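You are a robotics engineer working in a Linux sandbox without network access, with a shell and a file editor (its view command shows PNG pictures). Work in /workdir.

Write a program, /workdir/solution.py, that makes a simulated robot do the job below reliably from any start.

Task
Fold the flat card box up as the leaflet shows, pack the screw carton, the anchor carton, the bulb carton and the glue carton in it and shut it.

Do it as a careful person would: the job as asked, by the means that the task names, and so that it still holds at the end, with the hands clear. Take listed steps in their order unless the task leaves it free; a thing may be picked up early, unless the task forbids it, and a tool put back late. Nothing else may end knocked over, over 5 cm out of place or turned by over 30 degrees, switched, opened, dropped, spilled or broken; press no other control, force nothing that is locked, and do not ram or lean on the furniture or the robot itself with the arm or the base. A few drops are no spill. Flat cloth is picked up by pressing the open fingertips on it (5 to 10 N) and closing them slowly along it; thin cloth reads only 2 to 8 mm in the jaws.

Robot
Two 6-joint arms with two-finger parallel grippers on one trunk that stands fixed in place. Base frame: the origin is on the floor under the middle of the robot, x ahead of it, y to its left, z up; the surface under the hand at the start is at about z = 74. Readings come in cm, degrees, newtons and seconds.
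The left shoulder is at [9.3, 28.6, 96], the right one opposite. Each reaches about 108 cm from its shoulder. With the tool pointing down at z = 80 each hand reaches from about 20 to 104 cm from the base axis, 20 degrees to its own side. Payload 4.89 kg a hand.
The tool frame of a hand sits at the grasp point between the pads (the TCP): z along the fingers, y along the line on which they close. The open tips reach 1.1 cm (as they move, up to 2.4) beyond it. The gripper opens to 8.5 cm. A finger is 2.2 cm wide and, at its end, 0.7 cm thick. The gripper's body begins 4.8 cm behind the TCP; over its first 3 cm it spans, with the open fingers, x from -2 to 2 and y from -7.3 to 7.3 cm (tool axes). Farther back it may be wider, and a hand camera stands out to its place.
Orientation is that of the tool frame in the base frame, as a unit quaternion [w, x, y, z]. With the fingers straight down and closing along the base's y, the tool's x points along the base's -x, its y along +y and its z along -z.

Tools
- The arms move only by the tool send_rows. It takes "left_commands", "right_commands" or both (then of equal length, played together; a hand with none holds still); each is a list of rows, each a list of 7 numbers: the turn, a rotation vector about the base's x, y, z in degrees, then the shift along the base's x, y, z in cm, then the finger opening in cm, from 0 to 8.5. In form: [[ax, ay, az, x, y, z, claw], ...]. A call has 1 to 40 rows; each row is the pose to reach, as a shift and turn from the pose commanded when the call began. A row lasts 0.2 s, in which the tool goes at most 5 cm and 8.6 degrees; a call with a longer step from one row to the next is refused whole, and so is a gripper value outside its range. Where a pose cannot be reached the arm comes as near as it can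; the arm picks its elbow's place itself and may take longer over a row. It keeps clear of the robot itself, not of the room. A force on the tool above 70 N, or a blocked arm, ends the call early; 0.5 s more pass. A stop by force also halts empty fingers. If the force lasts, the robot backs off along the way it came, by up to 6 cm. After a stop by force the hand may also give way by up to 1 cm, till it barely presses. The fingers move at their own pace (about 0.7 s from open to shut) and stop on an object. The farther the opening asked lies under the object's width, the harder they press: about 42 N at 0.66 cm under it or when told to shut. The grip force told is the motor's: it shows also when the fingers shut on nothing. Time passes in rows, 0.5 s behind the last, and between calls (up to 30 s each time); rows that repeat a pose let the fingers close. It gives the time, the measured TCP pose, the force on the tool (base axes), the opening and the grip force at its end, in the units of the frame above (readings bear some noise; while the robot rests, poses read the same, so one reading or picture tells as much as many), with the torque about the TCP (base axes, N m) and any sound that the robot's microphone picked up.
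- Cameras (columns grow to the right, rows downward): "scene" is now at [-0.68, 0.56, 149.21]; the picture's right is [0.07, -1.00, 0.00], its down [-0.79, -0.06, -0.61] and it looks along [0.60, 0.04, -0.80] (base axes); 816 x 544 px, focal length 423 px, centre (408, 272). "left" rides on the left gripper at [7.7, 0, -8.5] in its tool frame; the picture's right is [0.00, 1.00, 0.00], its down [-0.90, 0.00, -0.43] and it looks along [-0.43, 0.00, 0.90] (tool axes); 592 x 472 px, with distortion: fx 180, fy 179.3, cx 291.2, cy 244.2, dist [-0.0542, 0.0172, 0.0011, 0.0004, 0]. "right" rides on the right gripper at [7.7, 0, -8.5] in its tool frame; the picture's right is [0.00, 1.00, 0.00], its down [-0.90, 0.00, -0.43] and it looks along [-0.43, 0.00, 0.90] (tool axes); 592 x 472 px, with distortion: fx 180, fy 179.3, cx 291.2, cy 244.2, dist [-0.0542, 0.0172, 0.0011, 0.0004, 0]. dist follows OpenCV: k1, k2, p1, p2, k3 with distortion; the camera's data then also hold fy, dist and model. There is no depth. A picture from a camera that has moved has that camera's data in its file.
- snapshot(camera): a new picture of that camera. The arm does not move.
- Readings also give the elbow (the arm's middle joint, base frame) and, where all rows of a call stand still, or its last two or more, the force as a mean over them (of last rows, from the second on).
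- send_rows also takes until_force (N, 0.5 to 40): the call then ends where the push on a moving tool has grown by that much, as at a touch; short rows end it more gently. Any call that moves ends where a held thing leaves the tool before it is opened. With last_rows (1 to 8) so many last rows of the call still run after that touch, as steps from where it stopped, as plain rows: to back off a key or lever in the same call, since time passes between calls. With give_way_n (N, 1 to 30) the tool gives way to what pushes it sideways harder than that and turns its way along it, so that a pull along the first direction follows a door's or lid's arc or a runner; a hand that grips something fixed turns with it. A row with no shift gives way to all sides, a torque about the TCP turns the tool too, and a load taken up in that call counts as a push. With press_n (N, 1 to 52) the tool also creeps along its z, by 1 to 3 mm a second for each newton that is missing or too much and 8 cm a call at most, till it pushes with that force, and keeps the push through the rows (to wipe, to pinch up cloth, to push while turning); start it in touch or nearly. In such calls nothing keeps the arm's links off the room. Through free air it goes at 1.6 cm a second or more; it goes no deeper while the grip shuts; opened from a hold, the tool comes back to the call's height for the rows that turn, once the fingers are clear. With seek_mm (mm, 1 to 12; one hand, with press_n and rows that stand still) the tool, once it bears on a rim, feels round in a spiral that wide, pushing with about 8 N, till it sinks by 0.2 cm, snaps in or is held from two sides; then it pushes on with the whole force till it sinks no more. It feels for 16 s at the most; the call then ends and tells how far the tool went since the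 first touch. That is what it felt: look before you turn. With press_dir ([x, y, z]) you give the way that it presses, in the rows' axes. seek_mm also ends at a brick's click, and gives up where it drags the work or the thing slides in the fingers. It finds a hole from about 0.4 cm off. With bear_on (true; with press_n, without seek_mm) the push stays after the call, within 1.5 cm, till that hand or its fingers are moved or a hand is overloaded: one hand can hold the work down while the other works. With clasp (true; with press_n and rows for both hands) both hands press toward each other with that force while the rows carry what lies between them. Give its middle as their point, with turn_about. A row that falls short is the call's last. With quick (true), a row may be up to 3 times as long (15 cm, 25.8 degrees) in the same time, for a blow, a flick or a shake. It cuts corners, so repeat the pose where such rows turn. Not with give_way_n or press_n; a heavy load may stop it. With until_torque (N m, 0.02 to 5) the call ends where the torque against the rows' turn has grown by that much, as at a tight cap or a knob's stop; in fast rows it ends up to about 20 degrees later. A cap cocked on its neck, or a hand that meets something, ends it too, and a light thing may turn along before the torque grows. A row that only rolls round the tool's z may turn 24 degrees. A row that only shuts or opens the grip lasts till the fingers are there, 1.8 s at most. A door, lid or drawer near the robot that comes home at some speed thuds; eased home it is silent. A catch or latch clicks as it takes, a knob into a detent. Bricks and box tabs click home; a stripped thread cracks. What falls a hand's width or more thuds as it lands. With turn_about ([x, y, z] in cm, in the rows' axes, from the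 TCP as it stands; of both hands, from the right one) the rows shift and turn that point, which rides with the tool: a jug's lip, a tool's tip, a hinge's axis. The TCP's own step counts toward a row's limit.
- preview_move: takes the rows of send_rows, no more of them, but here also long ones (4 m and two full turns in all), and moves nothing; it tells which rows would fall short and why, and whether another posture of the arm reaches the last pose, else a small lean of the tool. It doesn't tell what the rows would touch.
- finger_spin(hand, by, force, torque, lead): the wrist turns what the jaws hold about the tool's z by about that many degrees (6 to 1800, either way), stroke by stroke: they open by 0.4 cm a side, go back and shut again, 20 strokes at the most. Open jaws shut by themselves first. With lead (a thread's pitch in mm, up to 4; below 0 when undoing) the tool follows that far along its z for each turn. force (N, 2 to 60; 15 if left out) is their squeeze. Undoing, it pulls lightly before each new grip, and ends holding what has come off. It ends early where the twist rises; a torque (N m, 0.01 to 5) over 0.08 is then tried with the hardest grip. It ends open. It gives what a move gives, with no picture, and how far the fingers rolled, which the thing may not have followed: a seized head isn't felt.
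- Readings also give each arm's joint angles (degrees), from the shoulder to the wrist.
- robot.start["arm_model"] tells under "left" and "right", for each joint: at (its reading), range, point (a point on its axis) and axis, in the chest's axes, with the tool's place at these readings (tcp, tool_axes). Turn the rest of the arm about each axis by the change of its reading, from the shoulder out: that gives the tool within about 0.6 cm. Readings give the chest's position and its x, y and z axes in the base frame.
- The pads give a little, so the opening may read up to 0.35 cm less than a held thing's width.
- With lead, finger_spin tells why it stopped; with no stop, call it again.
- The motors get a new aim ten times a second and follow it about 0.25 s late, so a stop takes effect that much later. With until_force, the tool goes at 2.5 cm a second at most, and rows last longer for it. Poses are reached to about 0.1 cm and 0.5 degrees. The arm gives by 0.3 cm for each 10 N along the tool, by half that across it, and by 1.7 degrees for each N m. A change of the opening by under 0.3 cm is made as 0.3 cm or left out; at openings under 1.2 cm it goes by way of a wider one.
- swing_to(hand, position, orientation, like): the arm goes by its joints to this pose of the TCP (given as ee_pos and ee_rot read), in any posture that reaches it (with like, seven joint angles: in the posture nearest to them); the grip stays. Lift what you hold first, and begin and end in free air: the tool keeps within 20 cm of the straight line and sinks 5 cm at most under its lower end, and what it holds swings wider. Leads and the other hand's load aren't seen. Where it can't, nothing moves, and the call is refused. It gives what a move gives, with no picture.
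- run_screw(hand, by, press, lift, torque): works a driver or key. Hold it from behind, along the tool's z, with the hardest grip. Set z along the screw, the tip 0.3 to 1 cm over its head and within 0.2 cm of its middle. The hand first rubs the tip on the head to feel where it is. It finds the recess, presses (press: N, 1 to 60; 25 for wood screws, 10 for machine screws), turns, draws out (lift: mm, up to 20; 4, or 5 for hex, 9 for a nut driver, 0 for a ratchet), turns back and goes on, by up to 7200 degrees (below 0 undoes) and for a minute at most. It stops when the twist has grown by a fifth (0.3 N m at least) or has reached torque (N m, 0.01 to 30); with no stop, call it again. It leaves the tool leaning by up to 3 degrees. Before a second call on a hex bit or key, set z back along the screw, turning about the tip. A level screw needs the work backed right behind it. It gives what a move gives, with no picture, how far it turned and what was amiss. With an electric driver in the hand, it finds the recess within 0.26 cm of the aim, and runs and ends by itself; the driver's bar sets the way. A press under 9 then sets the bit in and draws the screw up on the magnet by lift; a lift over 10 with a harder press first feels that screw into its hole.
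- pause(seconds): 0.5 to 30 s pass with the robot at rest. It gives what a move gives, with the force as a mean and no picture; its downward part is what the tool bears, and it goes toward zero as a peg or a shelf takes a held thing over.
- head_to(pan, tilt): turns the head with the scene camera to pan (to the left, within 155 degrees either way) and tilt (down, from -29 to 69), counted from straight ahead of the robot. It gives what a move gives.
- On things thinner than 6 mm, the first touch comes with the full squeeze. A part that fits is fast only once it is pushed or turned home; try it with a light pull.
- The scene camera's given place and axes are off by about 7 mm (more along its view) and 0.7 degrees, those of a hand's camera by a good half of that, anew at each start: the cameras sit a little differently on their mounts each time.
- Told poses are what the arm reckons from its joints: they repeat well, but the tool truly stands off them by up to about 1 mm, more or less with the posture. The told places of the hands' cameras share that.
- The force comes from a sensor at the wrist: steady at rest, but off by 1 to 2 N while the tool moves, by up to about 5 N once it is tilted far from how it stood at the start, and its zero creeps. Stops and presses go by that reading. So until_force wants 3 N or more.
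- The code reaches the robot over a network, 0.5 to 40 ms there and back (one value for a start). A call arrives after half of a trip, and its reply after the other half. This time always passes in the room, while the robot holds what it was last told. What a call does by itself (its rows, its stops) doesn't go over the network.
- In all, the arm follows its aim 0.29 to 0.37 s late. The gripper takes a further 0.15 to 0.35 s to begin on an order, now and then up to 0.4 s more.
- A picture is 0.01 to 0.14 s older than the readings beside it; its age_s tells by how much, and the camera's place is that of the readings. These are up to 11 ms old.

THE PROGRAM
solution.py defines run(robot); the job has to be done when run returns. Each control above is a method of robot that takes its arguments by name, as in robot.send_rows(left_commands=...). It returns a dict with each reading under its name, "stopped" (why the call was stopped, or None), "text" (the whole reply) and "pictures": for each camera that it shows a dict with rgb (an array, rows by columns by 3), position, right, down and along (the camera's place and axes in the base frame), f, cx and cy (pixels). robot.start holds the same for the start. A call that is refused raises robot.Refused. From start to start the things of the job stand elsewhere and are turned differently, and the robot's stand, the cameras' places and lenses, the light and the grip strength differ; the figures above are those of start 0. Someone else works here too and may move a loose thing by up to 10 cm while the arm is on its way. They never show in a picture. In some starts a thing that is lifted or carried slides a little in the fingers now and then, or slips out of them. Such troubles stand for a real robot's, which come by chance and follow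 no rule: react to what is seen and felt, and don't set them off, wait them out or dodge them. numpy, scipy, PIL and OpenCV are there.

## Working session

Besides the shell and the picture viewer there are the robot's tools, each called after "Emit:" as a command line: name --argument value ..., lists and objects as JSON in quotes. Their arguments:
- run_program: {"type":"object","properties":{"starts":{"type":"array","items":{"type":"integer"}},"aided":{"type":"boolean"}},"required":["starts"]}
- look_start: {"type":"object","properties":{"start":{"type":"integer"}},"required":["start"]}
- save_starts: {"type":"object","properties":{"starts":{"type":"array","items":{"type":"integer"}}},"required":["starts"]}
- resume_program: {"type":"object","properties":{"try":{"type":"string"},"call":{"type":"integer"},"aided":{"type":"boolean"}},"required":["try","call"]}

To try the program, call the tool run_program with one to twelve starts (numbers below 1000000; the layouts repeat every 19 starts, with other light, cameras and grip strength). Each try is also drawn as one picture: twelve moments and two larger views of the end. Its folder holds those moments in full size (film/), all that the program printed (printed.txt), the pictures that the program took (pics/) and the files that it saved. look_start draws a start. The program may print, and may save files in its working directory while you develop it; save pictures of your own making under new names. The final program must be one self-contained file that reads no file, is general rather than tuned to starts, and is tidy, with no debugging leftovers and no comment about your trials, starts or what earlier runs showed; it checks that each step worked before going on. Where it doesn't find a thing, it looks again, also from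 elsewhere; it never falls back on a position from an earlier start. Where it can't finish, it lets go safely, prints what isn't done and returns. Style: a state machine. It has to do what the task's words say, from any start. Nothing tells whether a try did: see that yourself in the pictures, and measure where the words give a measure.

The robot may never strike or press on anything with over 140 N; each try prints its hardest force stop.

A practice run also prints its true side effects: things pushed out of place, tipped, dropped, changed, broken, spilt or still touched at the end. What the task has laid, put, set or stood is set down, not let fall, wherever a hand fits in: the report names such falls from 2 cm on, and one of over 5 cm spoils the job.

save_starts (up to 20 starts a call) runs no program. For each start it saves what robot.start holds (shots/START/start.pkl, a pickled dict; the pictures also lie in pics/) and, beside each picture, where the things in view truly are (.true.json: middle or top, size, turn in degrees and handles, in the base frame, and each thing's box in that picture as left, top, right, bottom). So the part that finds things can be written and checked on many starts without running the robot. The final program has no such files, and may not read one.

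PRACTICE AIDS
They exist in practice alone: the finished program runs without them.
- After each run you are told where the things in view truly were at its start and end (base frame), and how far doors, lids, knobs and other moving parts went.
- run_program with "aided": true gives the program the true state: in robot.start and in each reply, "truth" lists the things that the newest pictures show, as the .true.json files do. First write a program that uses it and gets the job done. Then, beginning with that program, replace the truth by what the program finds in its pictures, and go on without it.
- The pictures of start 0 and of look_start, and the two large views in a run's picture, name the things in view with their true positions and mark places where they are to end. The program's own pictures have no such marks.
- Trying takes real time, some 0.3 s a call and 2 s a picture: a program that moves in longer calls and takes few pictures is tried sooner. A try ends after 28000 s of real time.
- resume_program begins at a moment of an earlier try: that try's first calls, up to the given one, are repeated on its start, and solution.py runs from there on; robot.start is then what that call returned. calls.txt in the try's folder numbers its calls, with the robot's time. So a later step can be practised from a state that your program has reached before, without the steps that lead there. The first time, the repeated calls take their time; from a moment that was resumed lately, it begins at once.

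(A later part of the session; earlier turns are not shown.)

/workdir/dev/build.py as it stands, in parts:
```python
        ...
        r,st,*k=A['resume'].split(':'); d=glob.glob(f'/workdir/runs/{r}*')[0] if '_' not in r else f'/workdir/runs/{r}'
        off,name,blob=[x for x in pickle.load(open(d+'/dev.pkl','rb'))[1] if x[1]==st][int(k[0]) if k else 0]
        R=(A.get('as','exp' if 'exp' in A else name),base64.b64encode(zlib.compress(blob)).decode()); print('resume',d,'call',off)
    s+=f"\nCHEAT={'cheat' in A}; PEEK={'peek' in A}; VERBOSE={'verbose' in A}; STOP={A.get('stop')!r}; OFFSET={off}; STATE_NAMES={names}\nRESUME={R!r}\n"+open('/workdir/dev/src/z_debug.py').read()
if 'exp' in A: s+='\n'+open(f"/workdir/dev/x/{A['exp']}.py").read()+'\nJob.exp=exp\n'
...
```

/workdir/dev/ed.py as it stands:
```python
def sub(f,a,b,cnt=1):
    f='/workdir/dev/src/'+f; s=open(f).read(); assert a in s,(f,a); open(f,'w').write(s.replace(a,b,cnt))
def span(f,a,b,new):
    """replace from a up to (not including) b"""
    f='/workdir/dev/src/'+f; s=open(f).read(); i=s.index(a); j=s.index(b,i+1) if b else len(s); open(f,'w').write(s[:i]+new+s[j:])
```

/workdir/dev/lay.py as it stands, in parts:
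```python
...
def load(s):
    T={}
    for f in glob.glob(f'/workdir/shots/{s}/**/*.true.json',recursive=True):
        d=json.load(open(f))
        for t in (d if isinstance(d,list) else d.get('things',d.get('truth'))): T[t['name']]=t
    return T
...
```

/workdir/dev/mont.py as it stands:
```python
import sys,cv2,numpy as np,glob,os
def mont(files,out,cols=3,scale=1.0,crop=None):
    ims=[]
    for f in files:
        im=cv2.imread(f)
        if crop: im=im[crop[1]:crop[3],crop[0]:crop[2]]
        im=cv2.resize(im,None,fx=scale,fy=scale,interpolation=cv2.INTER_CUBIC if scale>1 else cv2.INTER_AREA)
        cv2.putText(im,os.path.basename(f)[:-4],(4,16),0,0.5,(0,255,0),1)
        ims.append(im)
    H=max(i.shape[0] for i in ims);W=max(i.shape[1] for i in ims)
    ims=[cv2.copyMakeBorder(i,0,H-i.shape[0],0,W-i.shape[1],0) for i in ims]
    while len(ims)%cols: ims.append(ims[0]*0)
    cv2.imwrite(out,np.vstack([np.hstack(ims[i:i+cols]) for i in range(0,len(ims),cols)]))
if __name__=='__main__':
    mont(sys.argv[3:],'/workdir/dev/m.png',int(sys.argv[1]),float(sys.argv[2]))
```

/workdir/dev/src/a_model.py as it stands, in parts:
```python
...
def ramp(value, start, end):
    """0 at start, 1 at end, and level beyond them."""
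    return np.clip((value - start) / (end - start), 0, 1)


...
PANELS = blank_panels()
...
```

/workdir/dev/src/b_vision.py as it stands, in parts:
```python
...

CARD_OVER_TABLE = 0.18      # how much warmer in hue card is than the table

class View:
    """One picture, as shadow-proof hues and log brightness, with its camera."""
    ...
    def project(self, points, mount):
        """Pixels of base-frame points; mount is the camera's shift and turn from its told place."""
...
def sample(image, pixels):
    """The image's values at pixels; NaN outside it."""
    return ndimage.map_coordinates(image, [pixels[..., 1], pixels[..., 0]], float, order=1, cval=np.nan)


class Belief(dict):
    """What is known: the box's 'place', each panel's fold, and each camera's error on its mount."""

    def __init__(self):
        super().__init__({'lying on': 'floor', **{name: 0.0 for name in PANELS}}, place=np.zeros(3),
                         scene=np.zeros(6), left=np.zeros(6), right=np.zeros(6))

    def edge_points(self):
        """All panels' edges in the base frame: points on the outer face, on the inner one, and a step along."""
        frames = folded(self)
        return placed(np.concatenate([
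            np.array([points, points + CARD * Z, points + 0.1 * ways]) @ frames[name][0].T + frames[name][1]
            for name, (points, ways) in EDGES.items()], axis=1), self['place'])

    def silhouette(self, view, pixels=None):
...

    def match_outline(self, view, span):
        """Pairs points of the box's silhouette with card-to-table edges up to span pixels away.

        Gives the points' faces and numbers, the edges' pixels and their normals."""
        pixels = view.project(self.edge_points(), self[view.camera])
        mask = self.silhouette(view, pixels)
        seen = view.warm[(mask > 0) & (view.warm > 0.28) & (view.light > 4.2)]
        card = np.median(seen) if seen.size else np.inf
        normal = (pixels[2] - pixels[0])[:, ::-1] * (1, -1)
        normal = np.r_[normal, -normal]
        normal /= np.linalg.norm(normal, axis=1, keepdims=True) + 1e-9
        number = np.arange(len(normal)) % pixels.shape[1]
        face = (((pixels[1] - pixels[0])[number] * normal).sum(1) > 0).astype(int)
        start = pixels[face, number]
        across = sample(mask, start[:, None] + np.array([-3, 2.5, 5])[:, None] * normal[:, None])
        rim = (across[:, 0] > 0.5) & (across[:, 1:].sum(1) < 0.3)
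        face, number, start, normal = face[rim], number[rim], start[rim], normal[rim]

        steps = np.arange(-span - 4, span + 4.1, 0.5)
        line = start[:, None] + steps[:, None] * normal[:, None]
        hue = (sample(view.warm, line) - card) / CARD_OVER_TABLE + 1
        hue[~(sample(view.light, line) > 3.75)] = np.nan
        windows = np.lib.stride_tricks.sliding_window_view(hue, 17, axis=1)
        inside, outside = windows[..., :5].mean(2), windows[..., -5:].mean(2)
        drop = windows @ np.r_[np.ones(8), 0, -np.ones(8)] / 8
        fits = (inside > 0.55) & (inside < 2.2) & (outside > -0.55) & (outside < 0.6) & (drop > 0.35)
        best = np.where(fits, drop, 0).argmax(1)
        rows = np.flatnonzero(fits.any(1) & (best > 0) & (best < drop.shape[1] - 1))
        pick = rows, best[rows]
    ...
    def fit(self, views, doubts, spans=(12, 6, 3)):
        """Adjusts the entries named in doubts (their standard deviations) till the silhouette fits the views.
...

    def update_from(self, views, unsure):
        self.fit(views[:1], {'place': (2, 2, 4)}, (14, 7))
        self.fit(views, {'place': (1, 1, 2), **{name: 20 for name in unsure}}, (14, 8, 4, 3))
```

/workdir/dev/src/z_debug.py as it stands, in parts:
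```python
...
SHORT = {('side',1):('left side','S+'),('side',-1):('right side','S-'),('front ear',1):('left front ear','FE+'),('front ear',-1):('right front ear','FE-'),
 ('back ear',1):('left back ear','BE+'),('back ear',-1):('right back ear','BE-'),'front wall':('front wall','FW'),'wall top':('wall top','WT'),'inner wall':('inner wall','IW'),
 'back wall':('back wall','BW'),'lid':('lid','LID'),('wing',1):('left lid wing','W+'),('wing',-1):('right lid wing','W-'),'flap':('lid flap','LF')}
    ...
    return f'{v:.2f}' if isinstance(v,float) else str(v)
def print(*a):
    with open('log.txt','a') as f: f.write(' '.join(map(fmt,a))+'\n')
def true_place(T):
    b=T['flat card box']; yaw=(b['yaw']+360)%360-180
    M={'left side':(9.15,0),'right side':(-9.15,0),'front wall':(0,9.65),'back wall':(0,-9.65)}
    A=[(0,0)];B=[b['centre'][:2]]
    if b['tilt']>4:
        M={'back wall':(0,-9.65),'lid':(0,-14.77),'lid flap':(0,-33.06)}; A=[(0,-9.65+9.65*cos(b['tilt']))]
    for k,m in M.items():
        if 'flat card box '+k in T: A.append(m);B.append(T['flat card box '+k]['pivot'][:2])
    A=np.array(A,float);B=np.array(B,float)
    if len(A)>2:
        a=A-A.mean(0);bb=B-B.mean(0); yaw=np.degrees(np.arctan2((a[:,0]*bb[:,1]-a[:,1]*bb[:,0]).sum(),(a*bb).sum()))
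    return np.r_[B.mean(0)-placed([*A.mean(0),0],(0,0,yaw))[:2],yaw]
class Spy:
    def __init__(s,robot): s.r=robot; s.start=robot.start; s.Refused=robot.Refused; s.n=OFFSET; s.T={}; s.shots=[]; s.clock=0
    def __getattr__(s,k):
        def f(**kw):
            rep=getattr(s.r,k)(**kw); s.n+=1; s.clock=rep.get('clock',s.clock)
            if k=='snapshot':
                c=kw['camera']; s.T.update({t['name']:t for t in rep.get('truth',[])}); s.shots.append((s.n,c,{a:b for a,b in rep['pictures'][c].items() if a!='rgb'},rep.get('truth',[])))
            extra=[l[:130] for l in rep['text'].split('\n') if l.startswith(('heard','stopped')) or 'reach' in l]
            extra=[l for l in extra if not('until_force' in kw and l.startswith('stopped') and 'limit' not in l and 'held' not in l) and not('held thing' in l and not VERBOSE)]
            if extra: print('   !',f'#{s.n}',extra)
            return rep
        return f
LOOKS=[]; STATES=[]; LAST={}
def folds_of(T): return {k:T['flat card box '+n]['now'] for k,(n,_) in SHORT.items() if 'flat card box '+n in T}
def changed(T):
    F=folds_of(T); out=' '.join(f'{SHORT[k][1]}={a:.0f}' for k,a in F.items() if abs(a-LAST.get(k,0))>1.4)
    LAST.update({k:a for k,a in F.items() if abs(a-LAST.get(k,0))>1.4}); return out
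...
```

```bash
/workdir/dev/L
```

```text
09:14:37
##### 044_start12
   agree 1790
  look #24 (50.3,-10.5,-8.7) saw | true  
   goal (49.5,-15,2) (4.6,-1.8)
  look #32 (49.7,-14.8,3) saw | true  
   goal (49.5,-15,2) (4.6,4.3)
== fold_sides #32 t=61
   bite 0.03 0.96 14.75 0.27 (-0.31,-0.18,-0.5)
  . bitten #46 L (3,-0,39) 6.52 R (-0,0,-0) 7.56 S-=7 off(0.03,0.09,0.51)
   lift (-8.7,-0.05,3.3)
   over (-4.7,-0.05,9.1)
  look #57 (49.6,-14.7,3.8) saw S-=92 FE-=-36 BE-=-34 | true S-=91 FE-=-36 BE-=-36 
   bite 0.00 0.70 14.81 0 (11.8,-0.89,2.1)
  . bitten #69 L (-6,-2,41) 6.44 R (-0,-0,3) 7.39 S+=16 off(0.08,0.05,-0.48)
   lift (6.7,0.66,1.8)
   over (4.4,0.11,10)
  look #80 (49.6,-14.7,3.4) saw S+=93 FE+=-38 BE+=-39 | true S+=92 FE+=-38 BE+=-38 
== fold_ears #80 t=170
  look #117 (49.7,-14.7,3.6) saw S-=90 S+=92 FE-=92 FE+=86 BE-=97 BE+=92 | true S+=90 S-=89 FE+=92 FE-=89 BE+=89 BE-=90 
== raise_front #117 t=266
   bite 0.05 0.70 17.23 0 (-1.5,13.2,6.4)
  . bitten #130 L (0,-1,0) 4.52 R (-3,-10,39) 6.48 IW=9 off(0.17,0.23,0.21)
   lift (0.03,5.3,1.6)
  . top #134 L (0,0,4) 4.52 R (-3,-8,38) 6.44 FE+=97 FE-=98 FW=91 WT=78 IW=36 off(0.17,0.25,0.2)
== roll_front #135 t=317
  . up #137 L (1,-1,2) 4.67 R (-3,-8,38) 6.44 FE+=92 FE-=90 WT=51 IW=21 off(0.19,0.31,0.2)
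  . a20 #139 L (-0,8,9) 2.68 R (-3,-8,38) 6.44 S-=90 WT=98 IW=56 off(0.19,0.31,0.2)
  . shut #143 L (-1,-1,14) 2.03 R (-2,-7,38) 6.44 FE+=90 FW=89 WT=87 IW=76 off(0.19,0.31,0.2)
  . rocked #146 L (1,2,8) 1.63 R (-2,-7,38) 6.44 WT=76 IW=94 off(0.19,0.33,0.21)
  . rocked #149 L (2,11,6) 1.04 R (-2,-7,38) 6.44 WT=69 IW=109 off(0.19,0.33,0.21)
   ! #151 ['heard: click, click']
  . rocked #152 L (0,11,5) 0.91 R (-2,-7,38) 6.44 FW=90 WT=81 IW=100 off(0.19,0.33,0.21)
  . press #158 L (2,-20,24) 6.16 R (-2,-4,38) 6.44 WT=93 IW=87 off(0.22,0.38,0.36)
  look #164 (49.7,-14.1,3.9) saw S-=92 S+=91 | true  
== raise_back #164 t=369
   bite 0.03 0.79 15.09 0 (-2,-10.4,3.1)
  . bitten #177 L (-3,6,40) 6.40 R (-0,-0,1) 7.52 LF=16
   lift (1.3,-5.2,0.8)
   pinched 0.29
  look #191 (49.7,-14.2,3.9) saw BW=30 LF=23 | true BW=30 LF=23 
== press_lid #191 t=431
  look #199 (49.7,-14.2,4) tilt26 saw BW=27 LF=24 | true BW=26 
== fold_far_wing #199 t=445
   bite 0.01 0.70 16.00 0 (12.3,0.85,2.7)
  . bitten #208 L (-5,-3,39) 6.40 R (0,-0,2) 7.56 W+=16 tilt26
   lift (7.5,2,1.8)
   over (0.54,-0.94,4.6)
  look #217 (49.7,-14.3,4) tilt26 saw W+=97 BW=26 LF=24 | true W+=96 
== fold_flap #217 t=488
   over (-0.28,-2.6,3.6)
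== make_wing_room #222 t=508
  look #226 (49.6,-14.2,4.1) off(0.2,0.08,-0.16) tilt26 saw LF=64 BW=26 | true LF=64 
   goal (51.5,-13,4.1) (4.8,2.8)
== fold_near_wing #226 t=513
   bite -0.01 0.92 15.48 0.12 (-14.8,0.26,3.8)
  . bitten #236 L (1,-0,38) 6.44 R (-0,-0,0) 7.56 W-=15 tilt26
   lift (-9.2,-0.04,2.2)
   over (-0.8,0.06,4.7)
  look #245 (49.6,-14.3,4.2) off(0.22,0.11,-0.06) tilt26 saw W-=100 BW=26 | true W-=93 
== release_lid #245 t=556
  look #252 (49.5,-13.9,4.1) saw BW=21 LF=63 | true LID=-2 
== raise_back #252 t=568
   pinched 0.29
  look #270 (49.7,-14.3,3.7) saw BW=31 LF=30 | true BW=30 LF=31 
== pack #270 t=610
   screw (75.1,26.6,132) f74.9 h2.0 m1.02
   screw None
ain,name)(s)
           ~~~~~~~~~~~~~~~~~~~^^^
  File "solution.py", line 965, in pack
    self.go('left', self.over('left', self.around(carton, height, carton.size[1] + 2), height), dwell=0.4)
                                                                  ^^^^^^^^^^^
AttributeError: 'NoneType' object has no attribute 'size'

END #274 t=621
##### 044_start16
   agree 1538
  look #24 (37.5,-9.2,20.1) saw | true  
   goal (45.5,-16,-16) (0.88,-0.8)
  look #32 (40.7,-13.2,2.6) saw | true  
   goal (45.5,-16,-16) (0.88,-0.98)
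  look #40 (44.5,-16.4,-16) saw | true  
   goal (45.5,-16,-16) (0.88,0.79)
== fold_sides #40 t=77
   bite 0.01 0.87 14.08 0.01 (-0.69,-0.51,0.3)
  . bitten #53 L (2,-1,39) 6.59 R (-2,-0,3) 7.44 S-=7 off(0.18,-0,0.57)
   lift (-8.8,-0.64,2.6)
   over (-5.4,-2,10.9)
  look #64 (44.4,-16.3,-15.2) saw S-=93 FE-=-40 BE-=-39 | true S-=92 FE-=-38 BE-=-38 
   bite -0.04 0.85 15.67 0.04 (10.4,-2.5,2.4)
  . bitten #77 L (-7,0,40) 6.56 R (-1,-2,3) 7.55 S+=14
   lift (6.4,-1.7,1.6)
   over (3,-0.11,9.7)
  look #88 (44.4,-16.4,-15.4) saw S+=92 FE+=-36 BE+=-37 | true S+=91 FE+=-36 BE+=-36 
== fold_ears #88 t=184
  look #125 (44.5,-16.4,-15.4) saw S-=90 S+=91 FE-=90 FE+=90 BE-=95 BE+=94 | true S-=89 FE+=87 FE-=90 BE+=89 BE-=90 
== raise_front #125 t=279
   bite 0.07 0.70 14.84 0 (-1.3,10.7,4)
  . bitten #138 L (0,-0,0) 4.45 R (-3,-6,39) 6.59 S+=89 WT=3 IW=8
   lift (0.6,5.4,2.1)
  . top #142 L (1,0,4) 4.45 R (-3,-5,39) 6.59 FE+=91 FW=90 WT=90 IW=24
== roll_front #143 t=330
  . up #145 L (1,3,1) 4.80 R (-3,-4,39) 6.59 FW=87 WT=60 IW=14
  . a20 #147 L (1,1,6) 2.64 R (-3,-4,39) 6.59 FW=90 WT=98 IW=58
  . shut #151 L (-1,-6,11) 2.03 R (-2,-3,39) 6.59 FW=89 WT=86 IW=78
  . rocked #154 L (-0,-0,9) 1.47 R (-3,-3,39) 6.59 WT=73 IW=100
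  . rocked #157 L (2,8,7) 0.91 R (-3,-3,38) 6.59 FW=90 IW=108
   ! #159 ['heard: click, click']
  . rocked #160 L (4,6,1) 0.91 R (-3,-3,38) 6.59 WT=81 IW=100
  . press #166 L (0,-18,23) 6.21 R (-2,-0,38) 6.56 WT=92 IW=87 off(0.08,0.25,0.29)
  look #172 (44.6,-15.8,-15.4) saw S-=91 S+=91 | true  
== raise_back #172 t=383
   bite 0.02 0.70 15.53 0 (1.1,-10.8,3.6)
  . bitten #184 L (-3,8,38) 6.59 R (-0,-0,2) 7.39 LF=16
   lift (-0.33,-4.4,1)
   pinched 0.29
  look #198 (44.6,-16,-15.2) saw BW=30 LF=28 | true BW=30 LF=24 
== press_lid #198 t=444
  look #206 (44.6,-16,-15.2) tilt26 saw BW=27 LF=25 | true BW=26 
== fold_far_wing #206 t=457
   bite 0.00 0.94 15.00 0.02 (11,1,2.4)
  . bitten #216 L (-6,-2,39) 6.56 R (-1,-0,1) 7.55 W+=15 tilt26
   lift (7.8,1.4,0.9)
   over (0.55,1.4,4.8)
  look #225 (44.6,-16,-15.3) tilt26 saw W+=95 BW=25 LF=25 | true W+=94 
== fold_flap #225 t=500
   over (-0.92,-1.2,3.2)
== make_wing_room #230 t=520
  look #234 (44.6,-16,-15.2) tilt26 saw LF=64 BW=25 | true LF=65 
   goal (52.5,-9,-15.2) (-0.38,-9.4)
== make_wing_room #238 t=535
  look #242 (48.4,-9.6,-14.9) tilt25 saw LF=65 BW=24 | true W+=70 
   goal (52.5,-9,-14.9) (-0.34,-3.4)
== make_wing_room #246 t=548
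  look #250 (52.5,-8.9,-14.5) tilt25 saw LF=64 BW=25 | true W+=66 
   goal (52.5,-9,-14.5) (-0.27,-0.35)
== fold_near_wing #250 t=550
   bite 0.03 0.73 9.50 1.18 (-0.68,0.24,-1.4)
  . bitten #262 L (5,-0,15) 8.80 R (-0,1,0) 7.49 W+=77 off(-1.2,0.66,3.4) tilt26
   lift (-0.14,-0.24,0.1)
e_of(name, v), hanging(camera, panel.out, 9), 7.5, panel.length)
    ~~~~~~~~~~~~~~^^^^^^^^^^^^^^^^^^^^^^^^^^^^^^^^^^^^^^^^^^^^^^^^^^^^^^^^^^^^^^^^^^^^^^^^^^^^^^^^^^^^^
  File "solution.py", line 700, in lift_edge
    raise Trouble(f'the {name} slipped off the finger')
<run_path>.Trouble: the ('wing', -1) slipped off the finger

END #263 t=582
```

```bash
cd /workdir/runs; ls 044_start16/pics | grep png | tail -8 | tr '\n' ' '; ls 044_start12/pics | grep png | tail -2; python ../dev/mont.py 3 0.72 $(ls 044_start16/pics/*.png | tail -7 | head -3) $(ls 044_start16/pics/*.png | tail -3 | head -1) $(ls 044_start12/pics/*.png | tail -2)
```

```text
269_right.png 275_scene.png 276_left.png 277_right.png 283_scene.png 284_left.png 285_right.png 297_right.png 310_scene.png
312_left.png
```

View /workdir/dev/m.png

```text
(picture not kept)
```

```bash
cd /workdir/dev; cat >> vt.py <<'E'
import os,re
_z=open('/workdir/dev/src/z_debug.py').read(); exec(_z[_z.index('SHORT ='):_z.index('def print')]); exec(_z[_z.index('def true_place'):_z.index('class Spy')].replace('true_place','true_place_T')); exec(_z[_z.index('def folds_of'):_z.index('def changed')])
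def looks(run):
    """yields before, unsure, views, true belief"""
    d=glob.glob(f'/workdir/runs/{run}*')[0]; LOOKS,STATES,shots=pickle.load(open(d+'/dev.pkl','rb'))
    files=sorted(glob.glob(d+'/pics/*.png'),key=lambda f:int(os.path.basename(f).split('_')[0]))[-len(shots):]; F={s[0]:f for s,f in zip(shots,files)}
    for before,unsure,ss,after in LOOKS:
        V=[];T={}
        for n,c,p,tr in ss:
            assert c in F[n]; V.append(View(c,{**p,'rgb':cv2.imread(F[n])[:,:,::-1]})); T.update({t['name']:t for t in tr})
        B=Belief(); B.update(after)
        for n,c,p,tr in shots:
            if n<=ss[-1][0]: B.update(folds_of({t['name']:t for t in tr}))
        if 'flat card box' in T: B['place']=true_place_T(T)
        A=Belief(); A.update(before)
        yield ss[-1][0],A,unsure,V,B
E
cat > t3.py <<'E'
from vt import *
for run in ('044_start12','044_start16','042_start6'):
  print(run)
  for k,(n,A,unsure,V,B) in enumerate(looks(run)):
    if k%2: continue
    o=f'{n:4d}'
    for v in V:
        m=B.silhouette(v); ring=(cv2.dilate(m,np.ones((41,41)))>0)&~(cv2.dilate(m,np.ones((9,9)))>0); ins=cv2.erode(m,np.ones((7,7)))>0
        ok=(v.light>3.9)&(v.warm>0.12)
        P=lambda a:np.percentile(a,[10,50,90]) if a.size>50 else '-'
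        o+=f' | {P(v.warm[ring&ok])} {P(v.warm[ins&ok])}'
    print(o.replace('0.','.'))
E
python t3.py
```

```text
044_start12
  24 | [.21 .24 .33] [.42 .44 .46] | [.21 .23 .26] [.42 .44 .46] | [.14 .18 .21] [.36 .38 .39]
  57 | [.21 .24 .27] [.42 .45 .47] | [.21 .24 .26] [.43 .45 .46] | [.13 .18 .21] [.37 .38 .4 ]
 117 | [.21 .24 .27] [.42 .45 .47] | [.21 .24 .26] [.42 .44 .47] | [.14 .18 .21] [.37 .39 .4 ]
 191 | [.2  .24 .27] [.42 .44 .47] | [.21 .24 .27] [.41 .45 .49] | [.15 .2  .22] [.35 .38 .54]
 217 | [.2  .23 .27] [.4  .45 .48] | [.2  .23 .28] [.41 .45 .47] | [.13 .17 .21] [.34 .38 .4 ]
 245 | [.2  .23 .27] [.4  .45 .49] | [.2  .25 .28] [.41 .45 .47] | [.14 .19 .22] [.33 .39 .41]
 270 | [.21 .24 .27] [.41 .45 .47] | [.21 .24 .27] [.42 .45 .49] | [.14 .2  .22] [.35 .39 .54]
044_start16
  24 | [.21 .25 .29] [.42 .44 .46] | [.31 .36 .39] [.52 .54 .57] | [.2  .27 .3 ] [.43 .45 .47]
  40 | [.22 .25 .29] [.42 .44 .47] | [.31 .36 .39] [.52 .55 .57] | [.2  .25 .3 ] [.43 .45 .48]
  88 | [.2  .25 .29] [.41 .46 .48] | [.3  .36 .4 ] [.53 .56 .59] | [.19 .26 .31] [.44 .46 .49]
 172 | [.21 .25 .29] [.41 .45 .48] | [.3  .35 .4 ] [.52 .57 .64] | [.21 .26 .3 ] [.44 .46 .49]
 206 | [.17 .24 .29] [.37 .45 .49] | [.17 .34 .41] [.54 .58 .61] | [.19 .24 .3 ] [.42 .46 .49]
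 234 | [.17 .25 .3 ] [.37 .45 .49] | [.18 .36 .42] [.55 .59 .62] | [.17 .23 .3 ] [.38 .46 .48]
 250 | [.19 .24 .29] [.4  .46 .49] | [.21 .33 .6 ] [.5  .55 .59] | [.18 .23 .3 ] [.41 .46 .48]
042_start6
  24 | [.21 .25 .27] [.43 .45 .47] | [.16 .26 .29] [.44 .46 .48] | [.21 .24 .26] [.42 .44 .46]
  56 | [.22 .24 .3 ] [.43 .45 .46] | [.23 .26 .28] [.44 .46 .48] | [.21 .24 .27] [.41 .43 .45]
 118 | [.22 .24 .29] [.43 .45 .47] | [.23 .26 .29] [.44 .46 .49] | [.22 .25 .28] [.42 .44 .46]
```

```bash
cd /workdir/dev; python - <<'E'
from ed import *
sub('b_vision.py',"CARD_OVER_TABLE = 0.18 ","CARD_OVER_TABLE = 0.19 ")
sub('b_vision.py','''    """What is known: the box's 'place', each panel's fold, and each camera's error on its mount."""''','''    """What is known: the box's place and folds, each camera's error on its mount and the hue of card in it."""''')
sub('b_vision.py','''        seen = view.warm[(mask > 0) & (view.warm > 0.28) & (view.light > 4.2)]
        card = np.median(seen) if seen.size else np.inf
''','')
sub('b_vision.py',"(sample(view.warm, line) - card)","(sample(view.warm, line) - self.card_hue(view))")
sub('b_vision.py','    def match_outline','''    def card_hue(self, view):
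        if ('hue', view.camera) in self:
            return self['hue', view.camera]
        seen = view.warm[(self.silhouette(view) > 0) & (view.warm > 0.28) & (view.light > 4.2)]
        return np.median(seen) if seen.size else 9.0

    def cardness(self, view):
        """1 where the picture shows card, -1 where it shows table, 0 where it shows neither."""
        hue = (view.warm - self.card_hue(view)) / CARD_OVER_TABLE + 1
        known = ((view.light > 3.5) & (hue > -0.4) & (hue < 2.4)).astype(np.uint8)
        return np.clip(4 * hue - 2, -1, 1) * cv2.erode(known, np.ones((3, 3), np.uint8))

    def match_outline''')
span('b_vision.py','    def update_from',None,'''    def set_fold(self, name, angle):
        """Sets a panel's fold, and those of the panels that go with it."""
        self[name] = angle
        if name == 'front wall':
            self.update({'wall top': angle, 'inner wall': angle ** 2 / 90})
        for ear, panel in PANELS.items():
            if name[0] == 'side' and panel.parent == name and self[ear] < 10:
                self[ear] = -37 * ramp(angle, 60, 88)

    def scan(self, views, names):
        """Tries each named panel over its whole swing, and keeps the fold that covers card best."""
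        maps = [self.cardness(view) for view in views]
        for name in names:
            def covered(angle):
                self.set_fold(name, angle)
                points = self.edge_points()
                return sum(np.vdot(self.silhouette(view, view.project(points, self[view.camera])), cardness)
                           for view, cardness in zip(views, maps)) - 2 * min(abs(angle - expected), 30)

            expected = self[name]
            lowest = -40 if 'ear' in name[0] else 0
            self.set_fold(name, max([*range(lowest, 101, 10), expected], key=covered))

    def mismatch(self, views):
        """The share of the pixels along the silhouette that are card outside it or table inside it."""
        wrong = known = 1
        for view in views:
            mask = self.silhouette(view)
            band = cv2.morphologyEx(mask, cv2.MORPH_GRADIENT, np.ones((21, 21), np.uint8)) > 0
            agreement = (self.cardness(view) * (2.0 * mask - 1))[band]
            wrong, known = wrong + (agreement < -0.5).sum(), known + (abs(agreement) > 0.5).sum()
        return wrong / known

    def update_from(self, views, unsure):
        """Finds the box's place near the last one, and the folds of the unsure panels."""
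        self.scan(views, unsure)
        if self.mismatch(views) > 0.05:
            self.fit(views[:1], {'place': (2, 2, 4)}, (14, 7))
            self.scan(views, unsure)
        self.fit(views, {'place': (1, 1, 2), **{name: 10 for name in unsure}}, (12, 7, 4, 3))


''')
E
cat > t4.py <<'E'
from vt import *
import sys
for run in sys.argv[1:]:
  print(run)
  for k,(n,A,unsure,V,B) in enumerate(looks(run)):
    if not unsure: continue
    if A['front wall']>80 and A['back wall']<1 and A['flap']<1: unsure=('front wall',*unsure)
    t=time.time(); A.update_from(V,unsure)
    print(n,(B['place']-A['place']).round(1),*[f'{SHORT[u][1]}={A[u]:.0f}/{B[u]:.0f}' for u in unsure],f'mis {A.mismatch(V):.3f}/{B.mismatch(V):.3f} {time.time()-t:.0f}s')
E
python - <<'E'
s=open('/workdir/dev/vt.py').read()
s=s.replace("        yield ss[-1][0]","        if not HUE: HUE.update({('hue',v.camera):B.card_hue(v) for v in V})\n        A.update(HUE); B.update(HUE)\n        yield ss[-1][0]").replace("    for before,unsure,ss,after in LOOKS:","    HUE={}\n    for before,unsure,ss,after in LOOKS:")
open('/workdir/dev/vt.py','w').write(s)
E
(python t4.py 044_start12 042_start16 > a.txt &  python t4.py 044_start16 042_start6 042_start12 > b.txt; wait); cat a.txt b.txt
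```

```text
044_start12
57 [ 0.1  0.  -0.2] S-=92/91 FE-=-37/-36 BE-=-34/-36 mis 0.035/0.044 0s
80 [0.1 0.1 0.1] S+=93/92 FE+=-38/-38 BE+=-39/-38 mis 0.037/0.044 0s
117 [ 0.1  0.1 -0.1] S-=90/89 S+=92/90 FE-=91/89 FE+=87/92 BE-=90/90 BE+=91/89 mis 0.030/0.039 0s
164 [ 0.1  0.1 -0. ] FW=77/90 S-=92/90 S+=92/90 mis 0.039/0.036 0s
191 [0.1 0.1 0.2] BW=30/30 LF=23/23 mis 0.029/0.042 0s
199 [ 0.1  0.1 -0. ] BW=27/26 LF=24/23 mis 0.035/0.034 0s
217 [ 0.2  0.2 -0.1] W+=97/96 BW=26/26 LF=24/23 mis 0.038/0.058 0s
226 [ 0.2  0.1 -0.1] LF=65/64 BW=26/26 mis 0.038/0.056 0s
245 [ 0.2  0.1 -0. ] W-=98/93 BW=26/26 mis 0.044/0.068 0s
252 [ 0.1  0.1 -0.1] BW=21/26 LF=63/63 mis 0.043/0.127 0s
270 [0.1 0.1 0.1] BW=31/30 LF=26/31 mis 0.040/0.043 0s
042_start16
63 [ 0.  -0.1 -0.2] S-=3/3 FE-=0/0 BE-=-0/0 mis 0.027/0.030 0s
86 [-0.  -0.1  0.1] S+=8/8 FE+=1/0 BE+=2/0 mis 0.030/0.029 0s
122 [ 0.  -0.1  0.1] S-=3/3 S+=8/8 FE-=-0/0 FE+=0/0 BE-=0/0 BE+=0/0 mis 0.027/0.026 0s
172 [ 0.  -0.  -0.1] FW=42/51 S-=3/3 S+=7/6 mis 0.035/0.029 0s
044_start16
64 [-0.  -0.1  0.1] S-=93/92 FE-=-40/-38 BE-=-39/-38 mis 0.029/0.034 0s
88 [-0. -0. -0.] S+=92/91 FE+=-36/-36 BE+=-37/-36 mis 0.034/0.036 0s
125 [ 0.  -0.1  0.1] S-=90/89 S+=91/91 FE-=89/90 FE+=90/87 BE-=89/90 BE+=93/89 mis 0.024/0.024 0s
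172 [ 0.  -0.   0.1] FW=76/90 S-=91/90 S+=91/90 mis 0.046/0.038 0s
198 [ 0.1 -0.  -0. ] BW=30/30 LF=24/24 mis 0.034/0.035 0s
206 [ 0.  -0.  -0.1] BW=27/26 LF=26/24 mis 0.060/0.037 0s
225 [ 0.  0. -0.] W+=95/94 BW=25/26 LF=25/24 mis 0.042/0.043 0s
234 [ 0.1 -0.  -0.1] LF=64/65 BW=25/26 mis 0.054/0.050 0s
242 [-0.1 -0.   0.1] LF=64/64 BW=24/24 mis 0.099/0.048 0s
250 [ 0.  -0.  -0.1] LF=64/64 BW=25/25 mis 0.067/0.063 0s
042_start6
56 [0.1 0.  0.1] S-=3/3 FE-=0/0 BE-=0/0 mis 0.034/0.038 0s
80 [0.1 0.1 0. ] S+=93/91 FE+=-38/-37 BE+=-38/-37 mis 0.041/0.035 0s
118 [ 0.1  0.1 -0.2] S-=2/3 S+=92/90 FE-=0/0 FE+=93/91 BE-=1/0 BE+=94/90 mis 0.032/0.042 0s
167 [0.1 0.  0. ] FW=52/51 S-=3/3 S+=93/92 mis 0.039/0.043 0s
042_start12
56 [ 0.1  0.1 -0.1] S-=93/92 FE-=-38/-38 BE-=-36/-38 mis 0.035/0.045 0s
79 [0.  0.1 0. ] S+=93/92 FE+=-38/-37 BE+=-38/-37 mis 0.039/0.045 0s
117 [ 0.1  0.1 -0. ] S-=92/90 S+=92/90 FE-=89/90 FE+=86/89 BE-=91/89 BE+=93/90 mis 0.031/0.042 0s
166 [ 0.   0.1 -0. ] FW=51/52 S-=92/91 S+=92/91 mis 0.038/0.036 0s
```

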